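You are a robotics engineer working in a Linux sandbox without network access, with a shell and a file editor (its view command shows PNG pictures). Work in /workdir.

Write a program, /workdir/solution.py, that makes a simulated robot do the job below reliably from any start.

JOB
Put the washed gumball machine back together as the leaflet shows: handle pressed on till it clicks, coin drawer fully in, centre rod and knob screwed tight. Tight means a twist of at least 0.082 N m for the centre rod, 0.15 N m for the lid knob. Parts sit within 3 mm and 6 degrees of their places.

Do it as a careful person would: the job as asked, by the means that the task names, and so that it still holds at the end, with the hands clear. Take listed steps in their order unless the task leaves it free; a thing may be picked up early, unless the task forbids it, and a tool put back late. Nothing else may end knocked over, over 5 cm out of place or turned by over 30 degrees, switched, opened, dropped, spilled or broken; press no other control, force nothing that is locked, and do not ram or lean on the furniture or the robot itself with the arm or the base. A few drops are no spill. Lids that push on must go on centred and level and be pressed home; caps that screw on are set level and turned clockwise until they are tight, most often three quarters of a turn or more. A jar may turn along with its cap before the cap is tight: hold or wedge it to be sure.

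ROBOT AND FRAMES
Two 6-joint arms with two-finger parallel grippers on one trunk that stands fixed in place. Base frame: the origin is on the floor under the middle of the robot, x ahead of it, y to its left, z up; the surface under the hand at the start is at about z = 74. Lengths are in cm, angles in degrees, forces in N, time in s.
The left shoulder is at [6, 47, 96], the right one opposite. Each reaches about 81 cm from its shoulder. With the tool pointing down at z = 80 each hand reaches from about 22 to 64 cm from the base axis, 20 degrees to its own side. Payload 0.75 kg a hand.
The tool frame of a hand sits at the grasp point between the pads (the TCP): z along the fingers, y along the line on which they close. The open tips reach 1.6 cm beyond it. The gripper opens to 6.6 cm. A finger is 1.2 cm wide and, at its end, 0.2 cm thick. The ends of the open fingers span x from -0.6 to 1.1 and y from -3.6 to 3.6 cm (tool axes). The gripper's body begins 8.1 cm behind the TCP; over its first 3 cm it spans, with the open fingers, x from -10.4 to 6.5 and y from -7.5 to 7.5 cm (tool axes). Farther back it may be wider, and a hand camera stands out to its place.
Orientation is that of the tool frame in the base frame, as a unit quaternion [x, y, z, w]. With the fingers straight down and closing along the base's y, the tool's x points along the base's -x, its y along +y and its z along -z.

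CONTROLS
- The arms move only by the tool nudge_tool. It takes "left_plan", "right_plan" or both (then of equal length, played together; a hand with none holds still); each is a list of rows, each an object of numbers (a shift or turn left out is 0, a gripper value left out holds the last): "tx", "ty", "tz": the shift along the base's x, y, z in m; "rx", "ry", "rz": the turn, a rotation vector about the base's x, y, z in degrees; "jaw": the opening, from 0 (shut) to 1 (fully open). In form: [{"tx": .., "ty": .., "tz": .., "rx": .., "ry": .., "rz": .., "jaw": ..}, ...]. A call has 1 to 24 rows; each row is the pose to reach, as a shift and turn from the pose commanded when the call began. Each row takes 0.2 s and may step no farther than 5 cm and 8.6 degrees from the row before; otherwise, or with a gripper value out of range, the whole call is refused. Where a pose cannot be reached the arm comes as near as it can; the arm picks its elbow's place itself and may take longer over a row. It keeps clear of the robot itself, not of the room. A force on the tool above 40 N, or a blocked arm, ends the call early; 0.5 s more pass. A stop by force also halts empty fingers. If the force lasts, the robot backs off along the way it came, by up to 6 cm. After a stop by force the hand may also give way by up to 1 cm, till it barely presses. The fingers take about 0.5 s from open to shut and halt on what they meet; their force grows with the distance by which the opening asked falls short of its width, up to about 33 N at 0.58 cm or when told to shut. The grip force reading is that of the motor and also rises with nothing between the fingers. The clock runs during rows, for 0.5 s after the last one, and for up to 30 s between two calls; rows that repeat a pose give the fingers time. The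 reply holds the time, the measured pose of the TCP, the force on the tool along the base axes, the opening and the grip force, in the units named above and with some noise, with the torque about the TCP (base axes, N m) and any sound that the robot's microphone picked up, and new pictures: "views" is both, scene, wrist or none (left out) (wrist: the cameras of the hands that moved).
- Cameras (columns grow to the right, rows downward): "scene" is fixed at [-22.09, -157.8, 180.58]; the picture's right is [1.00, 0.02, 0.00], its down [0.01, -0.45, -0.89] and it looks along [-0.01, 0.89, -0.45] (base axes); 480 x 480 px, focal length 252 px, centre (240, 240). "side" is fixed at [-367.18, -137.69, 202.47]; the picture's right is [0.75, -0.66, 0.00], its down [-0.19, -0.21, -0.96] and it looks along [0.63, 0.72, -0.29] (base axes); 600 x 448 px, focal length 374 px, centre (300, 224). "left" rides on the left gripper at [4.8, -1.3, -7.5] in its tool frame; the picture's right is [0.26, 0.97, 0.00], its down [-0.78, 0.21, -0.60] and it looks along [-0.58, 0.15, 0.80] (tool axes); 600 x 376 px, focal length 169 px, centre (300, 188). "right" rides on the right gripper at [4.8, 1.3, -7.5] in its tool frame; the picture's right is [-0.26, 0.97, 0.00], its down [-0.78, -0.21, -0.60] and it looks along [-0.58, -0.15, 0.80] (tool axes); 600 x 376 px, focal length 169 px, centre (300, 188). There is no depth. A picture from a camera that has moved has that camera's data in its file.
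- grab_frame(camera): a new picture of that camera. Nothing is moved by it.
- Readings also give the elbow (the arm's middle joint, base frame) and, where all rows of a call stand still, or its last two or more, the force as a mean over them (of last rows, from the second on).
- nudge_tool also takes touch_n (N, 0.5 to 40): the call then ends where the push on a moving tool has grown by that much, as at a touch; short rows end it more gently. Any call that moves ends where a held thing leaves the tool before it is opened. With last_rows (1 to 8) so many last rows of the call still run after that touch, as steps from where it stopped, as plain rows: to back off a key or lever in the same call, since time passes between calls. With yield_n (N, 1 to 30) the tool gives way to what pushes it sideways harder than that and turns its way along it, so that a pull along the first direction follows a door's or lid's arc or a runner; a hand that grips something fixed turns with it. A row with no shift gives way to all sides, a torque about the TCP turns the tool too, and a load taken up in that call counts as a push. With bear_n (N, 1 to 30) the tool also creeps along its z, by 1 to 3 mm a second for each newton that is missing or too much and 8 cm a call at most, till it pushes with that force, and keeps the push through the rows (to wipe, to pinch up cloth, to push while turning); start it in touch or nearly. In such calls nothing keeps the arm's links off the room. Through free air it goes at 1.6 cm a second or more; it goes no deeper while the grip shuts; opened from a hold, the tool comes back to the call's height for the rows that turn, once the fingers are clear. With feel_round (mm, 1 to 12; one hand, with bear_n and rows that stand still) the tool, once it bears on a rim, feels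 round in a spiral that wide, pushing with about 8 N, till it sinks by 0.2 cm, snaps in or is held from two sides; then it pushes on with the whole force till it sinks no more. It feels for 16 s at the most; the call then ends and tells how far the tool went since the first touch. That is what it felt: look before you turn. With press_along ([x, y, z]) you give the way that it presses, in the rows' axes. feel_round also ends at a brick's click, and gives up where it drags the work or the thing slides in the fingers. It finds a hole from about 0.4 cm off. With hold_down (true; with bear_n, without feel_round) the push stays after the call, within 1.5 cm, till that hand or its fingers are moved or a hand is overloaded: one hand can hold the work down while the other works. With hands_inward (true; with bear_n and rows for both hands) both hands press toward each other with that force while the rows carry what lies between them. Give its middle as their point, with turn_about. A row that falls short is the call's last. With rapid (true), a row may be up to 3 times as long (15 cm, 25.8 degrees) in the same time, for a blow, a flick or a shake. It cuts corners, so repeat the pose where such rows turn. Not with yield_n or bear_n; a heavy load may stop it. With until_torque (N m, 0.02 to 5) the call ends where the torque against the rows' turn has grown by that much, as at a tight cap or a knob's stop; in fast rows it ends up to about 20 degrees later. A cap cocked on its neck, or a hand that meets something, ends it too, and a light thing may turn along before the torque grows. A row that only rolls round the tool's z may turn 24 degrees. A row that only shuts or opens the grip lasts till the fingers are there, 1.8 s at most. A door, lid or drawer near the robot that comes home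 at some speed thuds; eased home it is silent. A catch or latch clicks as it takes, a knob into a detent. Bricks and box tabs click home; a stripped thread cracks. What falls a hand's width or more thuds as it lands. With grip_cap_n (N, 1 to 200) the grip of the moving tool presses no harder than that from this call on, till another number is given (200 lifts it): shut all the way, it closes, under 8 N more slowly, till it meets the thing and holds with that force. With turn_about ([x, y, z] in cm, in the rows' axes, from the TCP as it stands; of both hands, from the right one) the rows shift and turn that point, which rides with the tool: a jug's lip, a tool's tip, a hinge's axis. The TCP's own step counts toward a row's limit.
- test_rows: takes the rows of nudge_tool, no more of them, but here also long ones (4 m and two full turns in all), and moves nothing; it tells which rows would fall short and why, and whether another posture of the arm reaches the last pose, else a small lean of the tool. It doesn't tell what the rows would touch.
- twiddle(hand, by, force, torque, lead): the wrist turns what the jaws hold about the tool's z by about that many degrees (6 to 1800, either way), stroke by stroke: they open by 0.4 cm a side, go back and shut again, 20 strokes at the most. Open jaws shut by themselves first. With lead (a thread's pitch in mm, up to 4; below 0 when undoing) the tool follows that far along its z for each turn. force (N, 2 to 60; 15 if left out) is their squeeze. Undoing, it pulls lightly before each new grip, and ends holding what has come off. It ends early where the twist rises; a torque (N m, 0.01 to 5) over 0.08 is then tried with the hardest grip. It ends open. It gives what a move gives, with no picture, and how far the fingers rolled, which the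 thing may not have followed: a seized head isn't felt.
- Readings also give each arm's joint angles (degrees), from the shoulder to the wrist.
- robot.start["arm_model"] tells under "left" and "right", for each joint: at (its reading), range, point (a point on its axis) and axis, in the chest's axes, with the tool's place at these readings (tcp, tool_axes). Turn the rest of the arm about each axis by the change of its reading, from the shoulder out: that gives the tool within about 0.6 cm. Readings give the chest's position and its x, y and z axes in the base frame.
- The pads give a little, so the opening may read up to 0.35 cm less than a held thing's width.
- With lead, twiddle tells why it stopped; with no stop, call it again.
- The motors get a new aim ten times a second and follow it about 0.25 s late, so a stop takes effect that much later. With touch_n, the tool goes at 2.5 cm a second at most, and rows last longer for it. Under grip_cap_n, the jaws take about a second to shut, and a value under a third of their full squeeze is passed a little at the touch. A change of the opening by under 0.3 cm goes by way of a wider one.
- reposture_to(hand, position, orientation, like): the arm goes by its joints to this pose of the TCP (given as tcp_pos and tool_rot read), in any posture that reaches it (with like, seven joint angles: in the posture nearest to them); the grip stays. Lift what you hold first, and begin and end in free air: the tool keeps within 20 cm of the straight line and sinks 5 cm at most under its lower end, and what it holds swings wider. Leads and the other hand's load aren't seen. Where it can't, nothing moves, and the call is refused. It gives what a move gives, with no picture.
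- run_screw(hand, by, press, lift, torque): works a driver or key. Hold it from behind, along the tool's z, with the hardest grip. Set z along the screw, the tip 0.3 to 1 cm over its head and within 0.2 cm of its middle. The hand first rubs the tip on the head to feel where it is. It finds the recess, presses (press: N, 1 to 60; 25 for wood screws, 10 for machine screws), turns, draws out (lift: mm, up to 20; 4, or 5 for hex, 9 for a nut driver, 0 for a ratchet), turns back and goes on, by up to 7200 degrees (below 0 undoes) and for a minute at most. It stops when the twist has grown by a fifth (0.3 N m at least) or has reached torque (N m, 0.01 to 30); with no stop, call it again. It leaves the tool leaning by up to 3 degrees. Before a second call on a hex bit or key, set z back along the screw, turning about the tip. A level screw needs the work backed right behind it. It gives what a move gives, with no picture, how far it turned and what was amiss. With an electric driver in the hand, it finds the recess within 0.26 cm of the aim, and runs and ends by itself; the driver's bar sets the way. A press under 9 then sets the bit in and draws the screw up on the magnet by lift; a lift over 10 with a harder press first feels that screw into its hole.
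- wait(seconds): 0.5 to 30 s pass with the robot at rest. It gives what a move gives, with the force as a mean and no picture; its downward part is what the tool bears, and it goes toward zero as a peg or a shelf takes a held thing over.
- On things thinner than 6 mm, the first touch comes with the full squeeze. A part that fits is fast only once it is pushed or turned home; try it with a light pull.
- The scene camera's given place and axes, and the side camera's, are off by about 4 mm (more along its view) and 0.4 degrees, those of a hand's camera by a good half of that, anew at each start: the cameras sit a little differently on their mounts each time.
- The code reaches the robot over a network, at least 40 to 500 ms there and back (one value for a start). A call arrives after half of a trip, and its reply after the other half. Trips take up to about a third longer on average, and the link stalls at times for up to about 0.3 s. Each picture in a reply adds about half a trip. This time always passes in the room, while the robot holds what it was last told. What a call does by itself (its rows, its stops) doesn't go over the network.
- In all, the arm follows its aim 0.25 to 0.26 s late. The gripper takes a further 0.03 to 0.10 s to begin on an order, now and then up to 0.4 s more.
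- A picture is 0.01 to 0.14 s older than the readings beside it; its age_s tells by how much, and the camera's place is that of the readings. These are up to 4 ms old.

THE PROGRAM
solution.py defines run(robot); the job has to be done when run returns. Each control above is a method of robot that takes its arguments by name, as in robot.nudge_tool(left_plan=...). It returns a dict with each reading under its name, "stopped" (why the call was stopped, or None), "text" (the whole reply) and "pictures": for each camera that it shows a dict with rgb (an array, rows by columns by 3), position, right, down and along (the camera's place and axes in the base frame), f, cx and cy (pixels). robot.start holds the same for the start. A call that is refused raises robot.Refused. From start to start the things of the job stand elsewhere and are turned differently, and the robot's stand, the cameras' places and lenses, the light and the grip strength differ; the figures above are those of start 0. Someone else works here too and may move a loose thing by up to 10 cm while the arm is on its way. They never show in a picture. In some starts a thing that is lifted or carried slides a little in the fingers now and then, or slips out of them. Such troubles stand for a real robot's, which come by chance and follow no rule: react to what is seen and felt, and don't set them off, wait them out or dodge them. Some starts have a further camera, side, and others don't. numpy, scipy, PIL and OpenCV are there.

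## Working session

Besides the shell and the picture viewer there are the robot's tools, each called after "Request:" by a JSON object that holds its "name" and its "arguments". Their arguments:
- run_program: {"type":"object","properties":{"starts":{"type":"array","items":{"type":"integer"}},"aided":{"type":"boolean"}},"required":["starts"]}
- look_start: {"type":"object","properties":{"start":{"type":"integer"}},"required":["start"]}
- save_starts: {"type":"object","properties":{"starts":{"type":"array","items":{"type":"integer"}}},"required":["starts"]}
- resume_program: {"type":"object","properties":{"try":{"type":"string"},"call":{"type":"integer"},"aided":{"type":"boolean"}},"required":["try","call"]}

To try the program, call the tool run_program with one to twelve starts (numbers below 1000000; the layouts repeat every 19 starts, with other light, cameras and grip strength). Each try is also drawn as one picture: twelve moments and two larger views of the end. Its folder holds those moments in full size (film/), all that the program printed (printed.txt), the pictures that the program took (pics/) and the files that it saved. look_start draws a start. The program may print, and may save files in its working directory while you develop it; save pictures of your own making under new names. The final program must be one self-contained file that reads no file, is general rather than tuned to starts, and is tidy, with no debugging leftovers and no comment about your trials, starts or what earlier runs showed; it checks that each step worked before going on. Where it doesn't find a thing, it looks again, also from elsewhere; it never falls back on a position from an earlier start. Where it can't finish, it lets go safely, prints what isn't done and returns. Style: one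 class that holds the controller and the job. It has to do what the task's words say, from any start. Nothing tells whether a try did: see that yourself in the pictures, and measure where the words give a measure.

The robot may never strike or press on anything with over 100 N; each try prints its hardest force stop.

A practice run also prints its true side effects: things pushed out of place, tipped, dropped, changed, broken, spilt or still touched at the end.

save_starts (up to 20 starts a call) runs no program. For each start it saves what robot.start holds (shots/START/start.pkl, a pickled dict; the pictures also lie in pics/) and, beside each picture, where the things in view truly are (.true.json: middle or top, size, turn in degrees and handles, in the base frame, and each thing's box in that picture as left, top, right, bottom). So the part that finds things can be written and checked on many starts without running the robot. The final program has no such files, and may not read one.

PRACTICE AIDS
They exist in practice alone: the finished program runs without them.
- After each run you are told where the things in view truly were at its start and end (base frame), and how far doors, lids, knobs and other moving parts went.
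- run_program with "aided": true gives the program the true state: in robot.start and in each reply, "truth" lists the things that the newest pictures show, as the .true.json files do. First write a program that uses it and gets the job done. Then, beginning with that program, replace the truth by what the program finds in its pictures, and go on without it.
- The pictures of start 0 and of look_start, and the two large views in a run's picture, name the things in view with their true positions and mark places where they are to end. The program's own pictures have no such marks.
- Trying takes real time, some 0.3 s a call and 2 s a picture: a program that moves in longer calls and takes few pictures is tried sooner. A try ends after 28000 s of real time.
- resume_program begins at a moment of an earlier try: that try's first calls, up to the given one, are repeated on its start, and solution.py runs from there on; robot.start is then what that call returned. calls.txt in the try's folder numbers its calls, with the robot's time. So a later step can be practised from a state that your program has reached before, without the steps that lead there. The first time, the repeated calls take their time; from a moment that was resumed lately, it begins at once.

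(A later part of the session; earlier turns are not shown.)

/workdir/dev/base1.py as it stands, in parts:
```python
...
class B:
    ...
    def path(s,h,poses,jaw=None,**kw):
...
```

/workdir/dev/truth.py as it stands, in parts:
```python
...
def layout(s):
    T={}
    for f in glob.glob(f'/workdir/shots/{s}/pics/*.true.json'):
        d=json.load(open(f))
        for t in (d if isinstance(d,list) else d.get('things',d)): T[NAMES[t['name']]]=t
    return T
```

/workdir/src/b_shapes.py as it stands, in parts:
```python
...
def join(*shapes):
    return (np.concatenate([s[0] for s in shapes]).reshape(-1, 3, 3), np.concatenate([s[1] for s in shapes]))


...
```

```bash
cd /workdir; cat src/i_handling.py src/y_job.py; cat dev/devbase.py dev/common.py
```

```text
    # ------------------------------------------------------------ picking up and putting down

    def sight(self, arm, name, doubt=None, needed=True):
        """Takes a picture and gives the part's pose; doubt tells how far it may have been pushed since the last look."""
        if doubt:
            self.new_spot(name, self.where(name), doubt)
        view = arm.view = self.picture(arm)
        if arm.held:
            self.check_held(view)
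        place = self.measure(view, name)
        if place is None and needed:
            self.lose(name, 'is not where it was')
        return self.where(name) if place is None else place

    def check_held(self, view, doubt=None):
        arm = self.arms[view.side]
        if not self.measure_held(view, doubt) and arm.gap < 0.6 * arm.held_gap:
            name, arm.held = arm.held, None
            self.lose(name, 'is not in the hand')

    def take(self, name, plan):
        """Shuts the fingers on a part."""
        arm, grasp = plan.arm, plan.grasp
        if not self.other(arm).held:
            self.park(self.other(arm))
        self.travel(arm, plan.before, grasp.opening)
        for back in (1.8, 0):
            place = self.sight(arm, name) @ grasp.approach @ inverse(grasp.tool)
            self.slide(arm, place @ grasp.tool @ shift(z=-back))
        self.settle(arm, place @ grasp.tool, within=0.08, tries=5)
        self.grip(arm, 0)
        arm.grasp = grasp
        if not max(-0.45, 0.05 - grasp.width) < arm.gap - grasp.width < (1 if name == 'body' else 0.35):
            self.lose(name, 'was missed')
        pinch = pose(grasp.pinch)
        astray = step_between(pinch, inverse(self.tool(arm)) @ place @ grasp.tool @ pinch)
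        if name != 'body':
            astray *= (1, 0, 1, 0, 1, 0)  # the fingers centre and square a light part
        arm.hold = moved(pinch, astray) @ inverse(grasp.tool @ pinch)
        arm.held, arm.held_gap, arm.clearness = name, arm.gap, 0.6

    def pick(self, name, plan):
        arm, way = plan.arm, self.way_out(name)
        if not self.in_machine(name):
            self.homes[name] = self.where(name)
        self.take(name, plan)
        self.slide(arm, pose(way) @ self.tool(arm), pace=1, free=False)
        self.check_held(self.picture(arm), GRIPPED)

    def let_go(self, arm, spare=1.8, back=4):
        """Takes the load off the arm, opens the fingers and backs off."""
        self.follow(arm, self.angles(arm)[None], free=False)
        arm.held = arm.job = None
        self.grip(arm, arm.gap + spare)
        self.slide(arm, self.tool(arm) @ shift(z=-back), free=False)

    def put_down(self, arm, target, near):
        """Stands the held part on the table; near is a posture like the one needed above the target."""
        name = arm.held
        self.travel(arm, posture_near(arm.side, shift(z=3) @ target @ inverse(arm.hold), near))
        self.check_held(self.picture(arm))
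        self.slide(arm, shift(z=0.5) @ target @ inverse(arm.hold), pace=1)
        self.slide(arm, shift(z=-0.2) @ target @ inverse(arm.hold), pace=0.3, free=False)
        self.new_spot(name, self.tool(arm) @ arm.hold, (0.4, 0.4, 4), np.eye(4))
        self.let_go(arm)
        self.sight(arm, name)

    def move(self, name, plan):
        """Puts a part down elsewhere on the table."""
        if not np.isfinite(plan.cost):
            raise RuntimeError('the %s is out of reach' % PARTS[name].title)
        self.pick(name, plan)
        self.put_down(plan.arm, plan.target, plan.there)

    def drag(self, plan):
        """Draws the body over the table by its wall; it is too heavy to lift."""
        arm = plan.arm
        self.take('body', plan)
        for leg in np.array_split(plan.way[1:], -(-len(plan.way[1:]) // 5)):
            hold, path = arm.hold, [self.angles(arm)]
            for place in leg:
                path.append(posture_near(arm.side, place @ inverse(hold), path[-1]))
            going = self.follow(arm, self.paced(arm, np.array(path), 1), free=False)
            if not (self.measure_held(self.picture(arm), spread(0.3, 0.3, 0.1, 1.5, 1.5, 6)) and going):
                break
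        now = self.tool(arm) @ arm.hold
        if 0.7 < norm((leg[-1] - now)[:2, 3]) < 3:
            self.slide(arm, shift(*1.6 * (leg[-1] - now)[:2, 3]) @ self.tool(arm), pace=1, free=False)
        self.new_spot('body', self.tool(arm) @ arm.hold, (0.6, 0.6, 6))
        self.let_go(arm, 2)
        self.sight(arm, 'body')

    def bring_body(self, names):
        """Clears the way and drags the body to where these parts are easy to fit."""
        for _ in range(5):
            station = self.plan_station(names)
            if len(station.way) < 2:
                return
            for name in station.hits:
                self.move(name, self.plan_move(name, station.way[-1], np.c_[station.way[:, :2, 3], np.full(len(station.way), SWEEP)]))
            plan = self.plan_drag(station.way)
            if len(plan.way) < 2:
                raise RuntimeError('the body is out of reach')
            self.drag(plan)
            if norm((self.where('body') - station.way[-1])[:2, 3]) < 1.5 and abs(heading(inverse(self.where('body')) @ station.way[-1])) < 10:
                return

    def make_room(self, name, stances):
        _, hits, circles = self.hindrances(name, stances)
        for other in hits:
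            self.move(other, self.plan_move(other, self.where('body'), circles))

    def fetch(self, name):
        """Picks a part up so that it can be fitted, putting it down in a better place first if need be."""
        self.make_room(name, lambda arm: self.fittings(arm, name, self.where('body'))[1:])
        self.make_room(name, lambda arm: [v[0] for v in self.takings(arm, name, self.where(name)[None], GRASPS[name])])
        for limit in (7, 10, 14, np.inf):
            plan = self.plan_fitting(name, self.where('body'))[0]
            if plan.cost < limit or name == 'rod':
                break
            detour = self.plan_move(name, self.where('body'))
            if plan.cost < detour.cost + 2:
                break
            self.move(name, detour)
        if not np.isfinite(plan.cost):
            raise RuntimeError('no grasp takes the %s into the machine' % PARTS[name].title)
        self.setbacks.append((plan.arm.side, plan.grasp.tool.tobytes()))
        self.pick(name, plan)
        plan.name, plan.door, plan.seat, plan.arm.job = name, ENTRIES[name], PARTS[name].seat, plan
        plan.arm.hold = plan.arm.hold @ spin(Z, plan.grasp.about)
        plan.turn = plan.turn @ plan.seat @ spin(Z, plan.grasp.about) @ inverse(plan.seat)
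        return plan

    # ------------------------------------------------------------ the job

    def free_hand(self, arm):
        """Stands a held part back where it came from, or leaves it in the machine, and takes the hand away."""
        job, name = arm.job, arm.held
        if job and name and hasattr(job, 'body') and norm(self.offset(job)) < job.door.clear + 1.5:
            if name == 'rod':
                self.slide(arm, self.aimed(job, THREADS['rod'].start), pace=0.4, free=False)
            else:
                self.slide(arm, self.aimed(job, job.door.clear + 2), pace=0.7, free=False)
        if name not in (None, 'body', 'rod'):
            target = self.homes[name]
            self.put_down(arm, target, postures(arm.side, shift(z=3) @ target @ inverse(arm.hold))[0])
        elif np.abs(self.angles(arm) - PARKED).max() > 8:
            if name:
                self.lost.add(name)
                self.new_spot(name, self.tool(arm) @ arm.hold)
            self.let_go(arm, 1.5, 3)

    def persist(self, step, *arguments):
        """Does a step; after a setback it frees the hands, looks for what was lost and tries again."""
        for tries_left in range(5, -1, -1):
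            try:
                if tries_left < 5:
                    for arm in sorted(self.arms.values(), key=lambda arm: bool(arm.held)):
                        self.free_hand(arm)
                    for name in sorted(self.lost, key=list(PARTS).index):
                        self.find(name)
                        self.lost.discard(name)
                return step(*arguments)
            except (RuntimeError, self.robot.Refused) as trouble:
                self.report(trouble)
                if not tries_left:
                    raise

    def report(self, trouble):
        print('Setback: %s.' % trouble)

    def assemble(self):
        self.persist(self.survey)
        for names in STAGES:
            for k, name in enumerate(names):
                if name in (*SIDE_PARTS, 'wheel'):
                    self.persist(self.bring_body, names[k:])
                self.persist(self.install, name)
        for arm in self.arms.values():
            self.persist(self.park, arm)


# ======== development only
import pickle, sys, time, traceback
np.set_printoptions(precision=2, suppress=True, linewidth=220)
NAMES={'gumball machine body':'body','coin drawer':'drawer','gumball chute':'chute','coin plate':'plate','turning handle':'handle','dispensing wheel':'wheel','baffle plate':'baffle','centre rod':'rod','globe ring':'ring','gumball globe':'globe','globe lid':'lid','lid knob':'knob','rod rest':'rest','leaflet':'leaflet'}
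_LOG=[]; _REC=[]; _WR=[]; _OUT=[]; _DEV=SimpleNamespace(me=None,calls=0,truth={},pics=0)
def note(*a):
    me=_DEV.me
    _OUT.append('[%d c%d p%d] '%(me.reply['time_s'] if me and hasattr(me,'reply') else 0,_DEV.calls,_DEV.pics)+' '.join(('%.2f'%x if isinstance(x,(float,np.floating)) else str(x)) for x in a))
def true_pose(t):
    n=NAMES.get(t['name'],t['name'])
    return pose((t['centre'][0],t['centre'][1],t['foot_top_z'][0]))@spin(Z,t['yaw'])@shift(0,.4*(n=='body'))
class Spy:
    def __init__(s,robot): s.r=robot; s.start=robot.start; s.Refused=robot.Refused; s.keep(robot.start)
    def keep(s,r):
        for t in r.get('truth') or []: _DEV.truth[NAMES.get(t['name'],t['name'])]=t
        _DEV.now={NAMES.get(t['name'],t['name']):t for t in r.get('truth') or []}
    def __getattr__(s,k):
        def f(*a,**kw):
            _DEV.calls+=1
            r=getattr(s.r,k)(*a,**kw)
            if k=='grab_frame':
                s.keep(r); _DEV.pics+=1; _DEV.rgb=r['pictures'][kw['camera']]
            extra=[l for l in r['text'].split('\n') if l and not l.startswith(('time_s','left_','right_','chest','left joints','right joints','truth','stops so far'))]
            if k!='grab_frame' and (extra or r['stopped']): note('  <%s>'%k,(' / '.join(extra) or r['stopped']).replace('(the readings are from after the stop)','')[:300])
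            return r
        return f
_fit=fit
def fit(view,model,expected,doubt,blockers=NO_FACES):
    t=time.process_time(); f=_fit(view,model,expected,doubt,blockers)
    me=_DEV.me; name=next((k for k,p in PARTS.items() if p.model is model),'machine' if model is getattr(me,'machine',None) else 'other')
    if hasattr(view,'entry'):
        view.entry['fits'].append(dict(name=name,fitted=list(me.fitted),expected=expected,doubt=doubt,seen=f.seen,score=f.worth,worth=f.worth,evidence=f.evidence,blockers=blockers.astype('f2'),uv=edges_in(view,model,f.seen,blockers).uv.astype('f4'),knowledge=f.knowledge))
    note('   fit',name,'pic',getattr(view,'number',-1),'score',f.worth,'weight',f.weight,'share',f.share,'off',step_between(expected,f.seen),'sd',np.sqrt(np.diag(doubt)).round(1))
    return f
class Dev(Assembler):
    def __init__(self,robot):
        _DEV.me=self; super().__init__(robot)
    def picture(self,arm):
        view=super().picture(arm); view.number=len(_LOG)
        view.entry=dict(side=arm.side,rgb=cv2.imencode('.png',_DEV.rgb['rgb'])[1],f=view.focal,centre=view.centre,read=view.read,gap=arm.gap,mount=self.mount(arm),camera=self.camera(view),truth=_DEV.now,fits=[],held=arm.held,hold=getattr(arm,'hold',None),call=_DEV.calls,lead=arm.aim-arm.read)
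        _LOG.append(view.entry); return view
    def learn_friction(self,arm,way,shortfall,distance):
        _REC.append(dict(side=arm.side,way=way,short=shortfall,dist=distance,read=arm.read,fr=arm.friction.copy(),g=gravity_loads(arm.side,arm.read),held=arm.held)); super().learn_friction(arm,way,shortfall,distance)
    def send(self,arm,*a,**k):
        ok=super().send(arm,*a,**k); _WR.append(dict(side=arm.side,rows=np.array(a[0],'f4'),aim=arm.aim,read=arm.read,known=arm.aim_known,F=self.reply[arm.side+'_contact_force'],M=self.reply[arm.side+'_moment'],held=arm.held,ok=ok,call=_DEV.calls)); return ok
    def offset(self,fit):
        o=super().offset(fit); note('     offset',sys._getframe(1).f_code.co_name,o,rotvec(inverse(fit.body)@self.tool(fit.arm)@fit.arm.hold@inverse(fit.seat)).round(1),(np.array(self.reply[fit.arm.side+'_contact_force'])@fit.body[:3,:3]).round(0)); return o
    def from_truth(self):
        for n,t in _DEV.truth.items():
            if n in PARTS and n not in self.spots: self.new_spot(n,true_pose(t),(.5,.5,4),lie=shift(z=.9*(n=='rod')))
    def tell(self,*names):
        for n in names:
            t=_DEV.now.get(n)
            if t: note('   truth',n,t['centre'],'yaw',t['yaw'],'tilt',t['tilt'],t['foot_top_z'])
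def checkpoint(label,**extra):
    me=_DEV.me; note('CHECKPOINT',label,'call',_DEV.calls)
    pickle.dump((_DEV.calls,_DEV.truth,{k:v for k,v in me.__dict__.items() if k not in('robot','reply') and not callable(v)},extra),open('cp_%s.pkl'%label,'wb'))
def restore(robot,path):
    import glob
    me=Dev.__new__(Dev); _DEV.me=me; _DEV.calls,_DEV.truth,state,_DEV.extra=pickle.load(open(glob.glob('/workdir/runs/'+path+'.pkl')[0],'rb')); me.__dict__.update(state); me.robot=Spy(robot)
    if 'right_tcp_pos' in robot.start: me.take_readings(robot.start)
    else: me.take_readings(me.robot.wait(seconds=.5))
    return me
def dev_run(robot,job,resume=None):
    t0=time.time(); me=None
    try:
        me=restore(robot,resume) if resume else Dev(Spy(robot)); job(me)
    except Exception: note('EXC',' < '.join('%s:%d'%(f.name,f.lineno) for f in traceback.extract_tb(sys.exc_info()[2])[::-1]),repr(sys.exc_info()[1])); print('EXC',repr(sys.exc_info()[1]))
    note('real',time.time()-t0,'cpu',time.process_time())
    open('notes.txt','w').write('\n'.join(_OUT)+'\n')
    pickle.dump(dict(log=_LOG,rec=_REC,wr=_WR,state=me and {k:v for k,v in me.__dict__.items() if k not in('robot','machine','reply','survey') and not callable(v)}),open('log.pkl','wb'))
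def area(me):
    P=np.array([me.where(n)[:2,3] for n in me.spots]); a,b=P.min(0)-5,P.max(0)+5; a[0]=min(a[0],24); me.work_area=np.array([a,(b[0]-8,a[1]),(b[0]-8,b[1]),(a[0],b[1])],np.float32)
def true_backdrop(t): return shift(t['centre'][0]-7,0,74)@spin(Y,25)
def calibrate(me,arm,n=4):
    done=[]
    for k in range(n):
        q,eyes=me.viewpoints(arm,carry(me.where('body'),(0,0,5)),[19,24,32],[35,50,65,80],margin=4 if k<2 else 2.5)
        q=q[me.random.permutation(len(q))[:120]]
        seen,doubt=me.foresee(arm,me.readings_for(arm,q),'body')
        gain=np.log(np.linalg.det(np.eye(6)+np.linalg.inv(np.array([seen_from(s,READING_NOISE)+spread(.02,.1) for s in seen]))@doubt))
        cost=me.effort(arm,q)-(gain if k else 0)+.15*norm(seen[:,:3,3])+sum(5*(norm(q-d)<40) for d in done)
        done.append(q[cost.argmin()]); me.travel(arm,done[-1])
        v=me.picture(arm); me.from_truth(); t=_DEV.now.get('body')
        if t and norm((true_pose(t)-me.where('body'))[:2,3])>2.5: note('MOVED body'); me.new_spot('body',true_pose(t),(.5,.5,4))
        me.measure(v,'body')
def begin(me):
    me.from_truth(); R,L=me.arms['right'],me.arms['left']
    me.backdrop=shift(max(me.where(n)[0,3] for n in me.spots)+9,0,74)@spin(Y,25)
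    area(me); me.park(L); calibrate(me,R); me.park(R); calibrate(me,L); me.park(L)
    return R,L
def rel(me,arm,name,body):
    return step_between(body@PARTS[name].seat,me.tool(arm)@arm.hold)
def trel(name):
    b,t=_DEV.now.get('body'),_DEV.now.get(name)
    if b and t: note('      TRUE',name,'in body',carry(inverse(true_pose(b)),t['centre']),'yaw',wrap(t['yaw']-b['yaw']),'tilt',t['tilt'],'body',b['centre'],b['yaw'],b['tilt'])
def area(me):
    me.ignored=[]; me.work_area=cv2.convexHull(np.array([me.where(n)[:2,3] for n in me.spots]+[(35,-15),(35,15)],np.float32))
def push(me,fit,stops):
    arm=fit.arm; h0=arm.hold
    for d in stops:
        me.slide(arm,me.aimed(fit,d),pace=.4,free=False); f=me.reply[arm.side+'_contact_force']; 
        me.review(fit); p=inverse(fit.body)@me.tool(arm)@arm.hold
        note('  at',d,'rel',p[:3,3]-fit.seat[:3,3],rotvec(p@inverse(fit.seat)).round(1),'F',(np.array(f)@fit.body[:3,:3]).round(0),'hold',step_between(h0,arm.hold).round(1)); trel(arm.held)
def done(me,name):
    me.fitted.append(name); me.machine=sampled(join(PARTS['body'].shape,*[placed(PARTS[n].seat,PARTS[n].shape) for n in me.fitted]),.4); checkpoint(name)
def got(me,name):
    for k in range(4):
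        try: plan=me.fetch(name); me.present(plan); break
        except RuntimeError as e:
            note('TROUBLE',e,[a.gap for a in me.arms.values()])
            arm=[a for a in me.arms.values() if np.abs(me.angles(a)-PARKED).max()>9][0]
            if arm.held: raise
            me.reposture(arm,me.angles(arm)); me.grip(arm,3+arm.gap); me.slide(arm,me.tool(arm)@shift(z=-6)); me.picture(arm); me.tell(name); t=_DEV.truth[name]
            if t['tilt']>5: raise
            me.new_spot(name,true_pose(t),(.5,.5,4))
    note(name,plan.arm.side,plan.cost,'gap',plan.arm.gap,'hold',step_between(inverse(plan.grasp.tool),plan.arm.hold)); return plan
```

```bash
cd /workdir; cat src/j_fitting.py; cat dev/plantest.py
```

```text
    # ------------------------------------------------------------ putting parts in
    # A job holds the arm, the part's name, its entry (door) and seat, and the body's frame as that arm's camera sees it,
    # with the turn that suits the hand.

    def aimed(self, job, out, aside=0, tilt=(0, 0, 0)):
        """The tool's pose that has the held part this far out of its seat."""
        nose = carry(job.seat, job.door.nose)
        return job.body @ pose(nose + job.door.way * out + aside, turn(tilt)) @ pose(-nose) @ job.seat @ inverse(job.arm.hold)

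    def offset(self, job, point=(0, 0, 0)):
        """Where a point of the held part is from its place in the seat, in the body's axes."""
        return carry(inverse(job.body) @ self.tool(job.arm) @ job.arm.hold, point) - carry(job.seat, point)

    def fit_in_machine(self, view, name, place, doubt):
        """Fits a part that should have this pose on or in the machine."""
        camera = self.camera(view)
        found = fit(view, PARTS[name].model, inverse(camera) @ place, doubt, self.blockers(view, name))
        found.place = camera @ found.seen
        return found

    def review(self, job, doubt=(0.15, 0.15, 1.2)):
        """Looks at the held part and the machine."""
        body, guide = self.sight(job.arm, 'body', doubt, needed=job.name not in HANGING), job.door.guide
        if guide != 'body':
            found = self.fit_in_machine(job.arm.view, guide, body @ PARTS[guide].seat, spread(0.08, 0.4))
            if found.worth > 0.4:
                body = found.place @ inverse(PARTS[guide].seat)
        job.body = body @ job.turn

    def present(self, job):
        """Brings the held part up to its entry."""
        arm, door, first = job.arm, job.door, job.door.stages[0]
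        job.body = self.where('body') @ job.turn
        self.travel(arm, posture_near(arm.side, self.aimed(job, door.clear + 2), job.there))
        self.review(job, None)
        last = max(door.gates, default=door.clear) + first.out + 0.4
        for out in [last + 2.5] * (door.clear > last + 3) + [last]:
            self.slide(arm, self.aimed(job, out, first.aside, first.tilt), pace=1)
            self.review(job, None)

    def attempts(self, job, gate, count=16):
        """Lines the part up before a gate, each time a little aside of the last, and gives that offset."""
        arm, door, first = job.arm, job.door, job.door.stages[0]
        for attempt in range(count):
            a, b = 0.55 * attempt ** 0.55 * np.array([np.cos(2.4 * attempt), np.sin(2.4 * attempt)])
            aside = door.play * (a * np.roll(door.way, 1) + b * np.roll(door.way, 2))
            for step in door.stages[:-1]:
                self.settle(arm, self.aimed(job, gate + step.out, aside + step.aside, step.tilt), carry(arm.hold, door.nose),
                            step.within, job.body[:3, :3], free=step is first)
            yield aside
            self.slide(arm, self.aimed(job, gate + first.out + 0.3, aside + first.aside, first.tilt), pace=0.5, free=False)
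        raise RuntimeError('the %s does not go in' % PARTS[job.name].title)

    def enter(self, job, gate):
        """Tries a gate with short, light pushes till the part goes in."""
        last = job.door.stages[-1]
        for aside in self.attempts(job, gate):
            self.slide(job.arm, self.aimed(job, gate + last.out, aside + last.aside, last.tilt), pace=0.2, free=False)
            self.review(job)
            if self.offset(job) @ job.door.way < gate + max(0.45 * last.out, -0.55):
                return
            if gate < 1 and job.name != 'globe':
                self.stir(job, gate + last.out)
                if self.offset(job) @ job.door.way < gate + 0.45 * last.out:
                    return

    def stir(self, job, out):
        """Moves a flat part round in a small spiral while it bears on the machine, so that it drops in."""
        arm, angles = job.arm, np.linspace(0, 4 * np.pi, 17)[1:]
        asides = 0.3 * np.sin(angles / 4)[:, None] * np.c_[np.cos(angles), np.sin(angles), 0 * angles]
        tools = np.array([self.aimed(job, out, aside) for aside in asides])
        self.follow(arm, posture_near(arm.side, tools, self.angles(arm)), free=False)
        self.review(job)

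    def push_home(self, job):
        """Slides the part along its way till it stops in its seat."""
        out = self.offset(job) @ job.door.way
        for stop in [s for s in (6, 4, 2, 0.6) if s < out - 0.6] + [-0.3, -0.6, -1]:
            self.slide(job.arm, self.aimed(job, stop), pace=0.4, free=False)
            self.review(job, (0.25, 0.25, 2))
            if stop < 0 and self.offset(job) @ job.door.way < 0.15 - 0.1 * stop:
                return
        if self.offset(job) @ job.door.way > 0.6:
            raise RuntimeError('the %s sticks on its way in' % PARTS[job.name].title)

    def press_on(self, job):
        """Presses the handle on till it clicks, while the other hand holds the body."""
        arm, helper, clicks = job.arm, self.other(job.arm), self.clicks
        brace = self.plan_brace(helper, self.where('body'), self.angles(arm))
        if not np.isfinite(brace.cost):
            raise RuntimeError('the other hand cannot hold the body')
        self.take('body', brace)
        helper.held = None
        self.review(job, (0.3, 0.3, 3))
        for aside in self.attempts(job, job.door.gates[0]):
            self.slide(arm, self.aimed(job, 0.3, aside), pace=0.2, free=False)
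            for force in (5, 9, 14):
                if self.clicks == clicks:
                    self.slide(arm, self.aimed(job, 0, aside), pace=0.3, free=False, force=-force * job.body[:3, :3] @ job.door.way)
            if self.clicks > clicks:
                break
            self.follow(arm, self.angles(arm)[None], free=False)
            self.review(job, (0.3, 0.3, 3))
        self.let_go(arm, job.door.spare)
        self.let_go(helper, 2)
        self.park(helper)

    # ------------------------------------------------------------ screwing

    def twist(self, arm):
        """The clockwise torque that the hand exerts, with the wrist's friction in it."""
        readings = []
        for _ in range(4):
            self.take_readings(self.robot.wait(seconds=0.5))
            readings.append(-np.array(self.reply[arm.side + '_moment']) @ self.tool(arm)[:3, 2])
        return np.mean(readings)

    def bear_down(self, arm, force):
        self.follow(arm, self.angles(arm)[None], free=False, force=-force * Z)

    def stroke(self, arm):
        """Turns the gripped part as far as the wrist goes. Tells whether it ran freely."""
        return self.roll(arm, 160 - SIDES[arm.side] * arm.read[5], 8.3, until_torque=0.09)

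    def unwind(self, arm):
        self.roll(arm, -60 * int((SIDES[arm.side] * arm.read[5] + 165) / 60))

    def start_thread(self, job):
        """Sets the part on its thread and turns it, till a light pull shows that it has caught."""
        arm, thread = job.arm, THREADS[job.name]
        for aside in self.attempts(job, thread.start, 8):
            self.slide(arm, self.aimed(job, thread.start - 0.3, aside), pace=0.2, free=False)
            self.bear_down(arm, 5)
            self.stroke(arm)
            self.bear_down(arm, 0)
            before = self.tool(arm)
            self.slide(arm, shift(z=0.7) @ before, pace=0.3, free=False)
            if (self.tool(arm) - before)[2, 3] < 0.38:
                return
            self.unwind(arm)
            self.face(job)

    def face(self, job):
        """Takes the turn of the seat from the hand, which has rolled."""
        job.turn = spin(Z, heading(inverse(self.where('body')) @ self.tool(job.arm) @ job.arm.hold))
        self.review(job, (0.3, 0.3, 4))

    def regrip(self, job, out):
        """Opens the fingers, turns the hand back and takes the part again, which stands this far out of its seat."""
        arm, name, hold = job.arm, job.name, job.arm.hold
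        self.bear_down(arm, 0)
        arm.held = None
        self.grip(arm, arm.gap + 1.3)
        self.unwind(arm)
        self.face(job)
        found = self.fit_in_machine(arm.view, name, job.body @ shift(z=out) @ job.seat, spread(0.1, 0.1, 0.15, 0.3, 0.3, 3))
        middle = carry(found.place if found.worth > 0.4 else job.body @ job.seat, Z * job.grasp.tool[2, 3])
        arm.hold = inverse(job.grasp.tool) @ spin(Z, heading(job.grasp.tool @ hold))
        goal = self.aimed(job, max(out - 0.15, 0.25))
        goal[:2, 3] += middle[:2] - carry(goal, CENTRED * (1, 1, 0))[:2]
        self.settle(arm, goal, CENTRED, (0.07, 0.07, 0.12), tries=4)
        self.grip(arm, 0)
        if not -0.3 < arm.gap - job.grasp.width < 0.3:
            self.lose(name, 'is not on its thread')
        arm.held = name

    def tighten(self, job):
        """Turns the part on in small steps while bearing down on it, so that the machine stands still. Tells whether it is tight."""
        arm, wanted = job.arm, THREADS[job.name].tight * 1.3 + 0.06
        self.bear_down(arm, 14)
        for step in range(14):
            self.roll(arm, 2.5, 1)
            torque = self.twist(arm)
            if torque > wanted or (step > 3 and torque < 0.085):
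                break
        return torque > wanted

    def screw(self, job):
        """Screws the part down, stroke by stroke, till it is tight."""
        self.start_thread(job)
        for strokes in range(1, 16):
            out = max(0.5 - 0.085 * strokes, 0)
            self.regrip(job, out)
            self.bear_down(job.arm, 3)
            if not self.stroke(job.arm):
                self.regrip(job, out)
                if self.tighten(job):
                    return
        raise RuntimeError('the %s does not get tight' % PARTS[job.name].title)

    # ------------------------------------------------------------ one part after the other

    def locate_in_machine(self, view, name, body):
        """Fits a part that has been let go at its seat, allowing for its lying askew or part of the way out."""
        door, seat = ENTRIES[name], PARTS[name].seat
        tilts = [turn(6 * way) for way in (X, -X, Y, -Y)] if name not in SIDE_PARTS else []
        guesses = [pose(door.way * out) @ seat for out in (0, 0.6, 1.2)] + [pose(Z * 0.45) @ seat @ pose(rotation=t) for t in tilts]
        fits = [self.fit_in_machine(view, name, body @ guess, spread(0.12, 1.5)) for guess in guesses]
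        return max(fits, key=lambda found: found.evidence + 0.06 * found.weight * (found is fits[0]))

    def is_seated(self, job):
        """Looks whether the part sits in its place, if need be from elsewhere. If it lies askew, that becomes its spot."""
        arm, name = job.arm, job.name
        for look in range(3):
            if look:
                self.look_at(arm, carry(job.body @ job.seat, Z), job.body[:3, :3] @ job.door.way if name in SIDE_PARTS else None)
            self.fitted.append(name)
            self.update_machine()
            body = self.sight(arm, 'body', (0.3, 0.3, 3), needed=False) @ job.turn
            self.fitted.pop()
            self.update_machine()
            found = self.locate_in_machine(arm.view, name, body)
            miss = step_between(body @ job.seat, found.place)
            if convincing(found) and norm(miss[:3]) < 0.3 and norm(miss[3:5]) < 3.5:
                return True
        if not convincing(found):
            self.lose(name, 'is not in its place')
        place = self.where('body') @ job.turn @ inverse(body) @ found.place
        self.new_spot(name, place, (0.2, 0.2, 2), spin(Z, -heading(place)) @ shift(*-place[:2, 3], -self.estimate[36]) @ place)
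        return False

    def update_machine(self):
        self.machine = sampled(join(PARTS['body'].shape, *[placed(PARTS[n].seat, PARTS[n].shape) for n in self.fitted]), 0.4)

    def look_at(self, arm, target, facing=None):
        """Takes the camera to a new place from which it sees the target; facing is the way that the target shows."""
        q, eyes = self.viewpoints(arm, target, [15, 19, 24], [30, 45, 60, 75])
        if not len(q):
            raise RuntimeError('there is no way to look at the machine')
        sight, now = unit(eyes - target), unit(carry(self.tool(arm), arm.mount[:3, 3]) - target)
        cost = self.effort(arm, q) + 0.15 * norm(eyes - target) + 4 * (angle_between(sight, now) < 25)
        self.travel(arm, q[(cost if facing is None else cost - 3 * sight @ facing).argmin()], OPEN)

    def install(self, name):
        """Takes a part from where it lies to its place in the machine."""
        job = self.fetch(name)
        arm = job.arm
        self.present(job)
        if name == 'handle':
            self.press_on(job)
        else:
            for gate in job.door.gates:
                self.enter(job, gate)
            if name not in THREADS:
                self.push_home(job)
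            else:
                self.screw(job if job.grasp.lean == 0 else self.straighten(job))
            self.let_go(job.arm, job.door.spare, 6 if name == 'rod' else 4)
        if not self.is_seated(job):
            raise RuntimeError('the %s lies askew' % PARTS[name].title)
        self.fitted.append(name)
        self.update_machine()

    def straighten(self, job):
        """Stands the rod on its post and takes it again from straight above."""
        start = THREADS['rod'].start
        self.settle(job.arm, self.aimed(job, start + 0.2), job.arm.hold[:3, 3], (0.05, 0.05, 0.12))
        self.slide(job.arm, self.aimed(job, start - 0.3), pace=0.2, free=False)
        self.new_spot('rod', job.body @ job.seat, (0.2, 0.2, 3), shift(z=job.seat[2, 3] + start))
        self.let_go(job.arm, back=5)
        upright, plans = GRASPS['rod'][GRASPS['rod'].lean == 0], []
        for arm in self.arms.values():
            q, cost = (v[0] for v in self.stances(arm, 'rod', (self.where('rod') @ upright.tool)[None], upright.opening, Z, ['body'] + self.fitted))
            cost += np.nan_to_num(SIDES[arm.side] * q[:, 0, 5] / 100 + stiffness_cost(q[:, 0]))
            plans.append((cost.min(), arm, upright[cost.argmin()], q[cost.argmin(), 1]))
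        cost, job.arm, job.grasp, job.before = min(plans, key=lambda plan: plan[0])
        if not np.isfinite(cost):
            raise RuntimeError('the centre rod cannot be reached from above')
        self.take('rod', job)
        job.arm.job = job
        self.face(job)
        return job
# planning only, on the true layouts
import sys,time,pickle
src=''.join(open(f).read() for f in sorted(__import__('glob').glob('/workdir/src/[a-y]_*.py')))+open('/workdir/dev/devbase.py').read()
exec(compile(src,'all','exec')); sys.path.insert(0,'/workdir/dev'); from truth import layout
class P(Assembler):
    def find_mount(s,arm,p): arm.mount=inverse(tool_at(arm.side,arm.read))@given_pose(p)
    def move(s,name,plan):
        if not np.isfinite(plan.cost): raise RuntimeError('no move '+name)
        out.append('mv:%s(%s %.0f%s)'%(name,plan.arm.side[0],plan.cost,'k'*(not np.allclose(plan.grasp.tool,plan.grasp.approach)))); s.new_spot(name,plan.target)
    def drag(s,plan): e=plan.way[-1]; out.append('DRAG(%s %.0f,%.0f,%.0f c%.0f)'%(plan.arm.side[0],e[0,3],e[1,3],heading(e),plan.cost)); s.new_spot('body',e)
    def pick(s,name,plan): plan.arm.hold=np.eye(4); out.append('%s:%s%.0f'%(name[:3],plan.arm.side[0],plan.cost))
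def make(n):
    me=P(SimpleNamespace(start=pickle.load(open(f'/workdir/shots/{n}/start.pkl','rb'))))
    T=layout(n)
    for k,v in T.items():
        if k in PARTS: me.new_spot(k,true_pose(v),lie=shift(z=.9*(k=='rod')))
    if 'drawer' not in T: me.new_spot('drawer',shift(28,5,74))
    if 'rest' not in T: me.new_spot('rest',true_pose(T['rod']),lie=np.eye(4))
    me.backdrop=true_backdrop(T['leaflet']) if 'leaflet' in T else shift(max(me.where(n)[0,3] for n in me.spots)+9,0,74)@spin(Y,25); area(me); return me
if __name__=='__main__':
  for n in eval(sys.argv[1]):
    t=time.time(); out=[]; me=make(n); b=me.where('body'); out.append('(%.0f,%.0f,%.0f)'%(b[0,3],b[1,3],heading(b)))
    for names in STAGES:
        names=[k for k in names if k in me.spots]
        for i,k in enumerate(names):
            try:
                if k in (*SIDE_PARTS,'wheel'): me.bring_body(names[i:])
                me.fetch(k)
            except RuntimeError as e: out.append('!!'+str(e))
            me.fitted.append(k)
    print(n,' '.join(out),'%.0fs'%(time.time()-t),flush=True)
```

```bash
cd /workdir; export OMP_NUM_THREADS=1; cat dev/truth.py dev/sub.py dev/n.sh dev/pp.py dev/fake.py; cat > /tmp/l.py <<'E'
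import sys; sys.path.insert(0,'/workdir/dev')
from truth import layout
for n in range(19):
    T=layout(n); print(n,' '.join('%s(%.0f,%.0f)'%(k[:9],v['centre'][0],v['centre'][1]) for k,v in T.items() if k not in('rod',)))
E
python /tmp/l.py
```

```text
import json,glob
NAMES={'gumball machine body':'body','coin drawer':'drawer','gumball chute':'chute','coin plate':'plate','turning handle':'handle','dispensing wheel':'wheel','baffle plate':'baffle','centre rod':'rod','globe ring':'ring','gumball globe':'globe','globe lid':'lid','lid knob':'knob','rod rest':'rest','leaflet':'leaflet'}
def layout(s):
    T={}
    for f in glob.glob(f'/workdir/shots/{s}/pics/*.true.json'):
        d=json.load(open(f))
        for t in (d if isinstance(d,list) else d.get('things',d)): T[NAMES[t['name']]]=t
    return T
def sub(f,a,b,c=1):
    f='/workdir/'+f; s=open(f).read(); assert a in s,(f,a[:70]); open(f,'w').write(s.replace(a,b,c))
def cut(f,a,b,new):
    f='/workdir/'+f; s=open(f).read(); i=s.index(a); j=s.index(b,i+1) if b else len(s); open(f,'w').write(s[:i]+new+s[j:])
#!/bin/bash
# notes of a run; second argument: pattern to drop
d=$(ls -d /workdir/runs/$1* | head -1); grep -v -E "${2:-fit }" $d/notes.txt | sed -E 's/ +/ /g; s/\[ /[/g; s/ \]/]/g' | cut -c1-${3:-210}
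# python dev/pp.py run:id ... [zoom=name]
exec(open('/workdir/dev/pics.py').read().split("if __name__")[0])
o=dict(zoom=None,cols=3,w=600,h=376,dots=1,gamma=.7); ims=[];lab=[];C={}
for a in sys.argv[1:]:
    if '=' in a: k,v=a.split('='); o[k]=v if k=='zoom' else eval(v)
for a in [a for a in sys.argv[1:] if ':' in a]:
    r,ids=a.split(':'); r=r.replace('s','_start'); L=getlog(r)['log']
    for i in ids.split(','):
        e=L[int(i)]; F={}
        for f in e['fits']:
            if f['name'] not in F or f['evidence']>F[f['name']]['evidence']: F[f['name']]=f
        ims.append(overlay(dict(e,fits=list(F.values())),o['zoom'],o['gamma'],(o['w'],o['h']),o['dots'])); lab.append('%s:%d %s '%(r[-7:],int(i)%len(L),e['side'][0])+' '.join('%s %.2f'%(f['name'],f['worth']) for f in F.values()))
sheet(ims,'/tmp/a.png',o['cols'],1,False,labels=lab)
# a kinematic stand-in for the robot, to catch slips in the code before a real try
import sys,pickle,os
src=open('/workdir/solution.py').read(); G={'__name__':'s'}; exec(compile(src,'solution.py','exec'),G); globals().update({k:v for k,v in G.items() if not k.startswith('__')})
sys.path.insert(0,'/workdir/dev'); from truth import layout
class Fake:
    class Refused(Exception): pass
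    def __init__(s,n):
        s.start=pickle.load(open(f'/workdir/shots/{n}/start.pkl','rb')); s.start['truth']=list(layout(n).values())
        s.q={h:read_angles(h,s.start) for h in SIDES}; s.gap={h:6.6 for h in SIDES}; s.t=0
    def rep(s):
        r=dict(time_s=s.t,stopped=None,text='',truth=s.start['truth'])
        for h in SIDES:
            _,f,_,T=links(h,s.q[h]); r.update({h+'_tcp_pos':T[:3,3],h+'_tool_rot':Rotation.from_matrix(T[:3,:3]).as_quat(),h+'_elbow':f[:3,3],h+'_joint angles':np.insert(s.q[h],2,0),h+'_finger_gap':s.gap[h],h+'_contact_force':[0,0,0],h+'_moment':[0,0,0],h+'_grasp_force':0})
        return r
    def nudge_tool(s,**kw):
        for h in SIDES:
            rows=kw.get(h+'_plan',[]); T0=last=tool_at(h,s.q[h]); assert len(rows)<=24
            for r in rows:
                T=pose(T0[:3,3]+100*np.array([r['tx'],r['ty'],r['tz']]),turn([r['rx'],r['ry'],r['rz']])@T0[:3,:3]); d=step_between(last,T); last=T
                assert norm(d[:3])<=5 and norm(d[3:])<=8.6,d
                s.q[h]=posture_near(h,T,s.q[h]); s.t+=.2
                if 'jaw' in r: s.gap[h]=r['jaw']*6.6
        return s.rep()
    def reposture_to(s,hand,position,orientation,like): s.q[hand]=np.delete(like,2); return s.rep()
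    def grab_frame(s,camera): return dict(pictures=s.start['pictures'],text='',stopped=None,truth=s.start['truth'])
    def __getattr__(s,k): return lambda **kw:s.rep()
os.chdir('/tmp'); G['run'](Fake(int(sys.argv[1])))
0 body(44,-5) drawer(36,-29) chute(62,0) plate(46,-17) wheel(36,14) baffle(61,-30) ring(59,30) globe(56,14) lid(38,40) handle(63,-18) rest(47,-27)
1 body(40,6) drawer(44,-11) chute(55,7) plate(30,-19) wheel(31,29) baffle(52,-28) ring(60,45) globe(60,20) lid(45,28) handle(36,-15) knob(35,-35)
2 body(52,-8) drawer(35,-23) chute(43,4) plate(52,-34) wheel(38,18) baffle(66,-37) ring(70,37) globe(57,18) lid(48,40) handle(45,9) knob(38,-6) rest(53,-20)
3 body(58,-3) drawer(29,-11) chute(45,12) plate(28,6) wheel(33,17) baffle(49,-32) ring(60,39) globe(58,16) lid(35,35) handle(37,-14) knob(34,-27) rest(47,-19)
4 body(27,0) drawer(33,16) chute(44,41) plate(34,-26) wheel(39,55) baffle(53,-28) ring(66,37) globe(48,24) lid(30,38) handle(43,3) knob(48,-17) rest(40,-17) leaflet(78,6)
5 body(46,-15) drawer(40,-34) chute(60,18) plate(33,-21) wheel(42,6) baffle(69,-45) ring(51,34) globe(58,6) lid(36,21) handle(39,-43) knob(52,-48)
6 body(47,-11) drawer(70,-31) chute(34,-13) plate(60,-19) wheel(39,7) baffle(43,-42) ring(55,32) globe(61,13) lid(37,26) handle(47,-28) knob(38,-25) rest(55,-28)
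7 body(65,-10) drawer(41,-19) chute(47,-4) plate(38,0) wheel(35,15) baffle(69,-39) ring(62,30) globe(57,9) lid(40,31) handle(34,-19) knob(54,-16)
8 body(52,-11) drawer(63,-30) chute(38,11) plate(38,-8) wheel(52,10) baffle(58,-43) ring(60,32) globe(74,12) lid(45,23) handle(52,-31) knob(41,-45)
9 body(52,-15) drawer(31,-15) chute(36,2) plate(39,-49) wheel(29,13) baffle(28,-39) ring(57,18) globe(59,1) lid(37,28) handle(27,-0) knob(51,-34) rest(38,-22)
10 body(40,-13) drawer(58,-1) chute(41,26) plate(37,-31) wheel(30,15) baffle(53,-32) ring(64,39) globe(54,20) lid(37,40) handle(27,5) rest(53,-20)
11 body(44,-10) drawer(64,-6) chute(31,9) plate(36,-30) wheel(48,22) baffle(52,-32) ring(68,44) globe(64,10) lid(37,39) handle(38,4) knob(70,-24)
12 body(64,-19) drawer(49,-55) chute(46,-45) plate(45,-33) wheel(36,-1) ring(59,24) globe(57,4) lid(35,16) handle(38,-34) knob(32,-55) rest(59,-34)
13 body(46,-11) drawer(62,-25) chute(66,-9) plate(38,-25) wheel(42,6) baffle(74,-51) ring(64,20) globe(63,3) lid(48,24) handle(39,-46) knob(64,-34) rest(54,-41)
14 body(42,-10) chute(32,11) plate(50,-26) wheel(50,19) baffle(38,-33) ring(69,44) globe(68,17) lid(42,40) handle(56,-18) knob(31,-14) rest(65,-18)
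15 body(53,-18) drawer(30,-13) chute(32,-2) plate(39,-31) wheel(44,17) baffle(54,-46) ring(60,19) globe(51,-1) lid(34,31) handle(32,-26) knob(34,-21) rest(56,-31)
16 body(33,10) drawer(30,-12) chute(40,-3) plate(44,-17) wheel(50,11) baffle(49,-38) ring(51,40) globe(64,10) lid(50,26) handle(39,-10) knob(36,-33) rest(43,-26)
17 body(67,-12) drawer(62,-48) chute(52,-20) plate(34,-26) wheel(47,6) baffle(48,-34) ring(54,28) globe(62,9) lid(36,22) handle(46,-18) knob(33,-5) rest(61,-35)
18 body(63,-10) drawer(49,-14) chute(66,36) plate(41,-19) wheel(39,12) baffle(62,-41) ring(51,38) globe(60,12) lid(34,32) handle(37,-37) knob(47,1) rest(53,-27)
```

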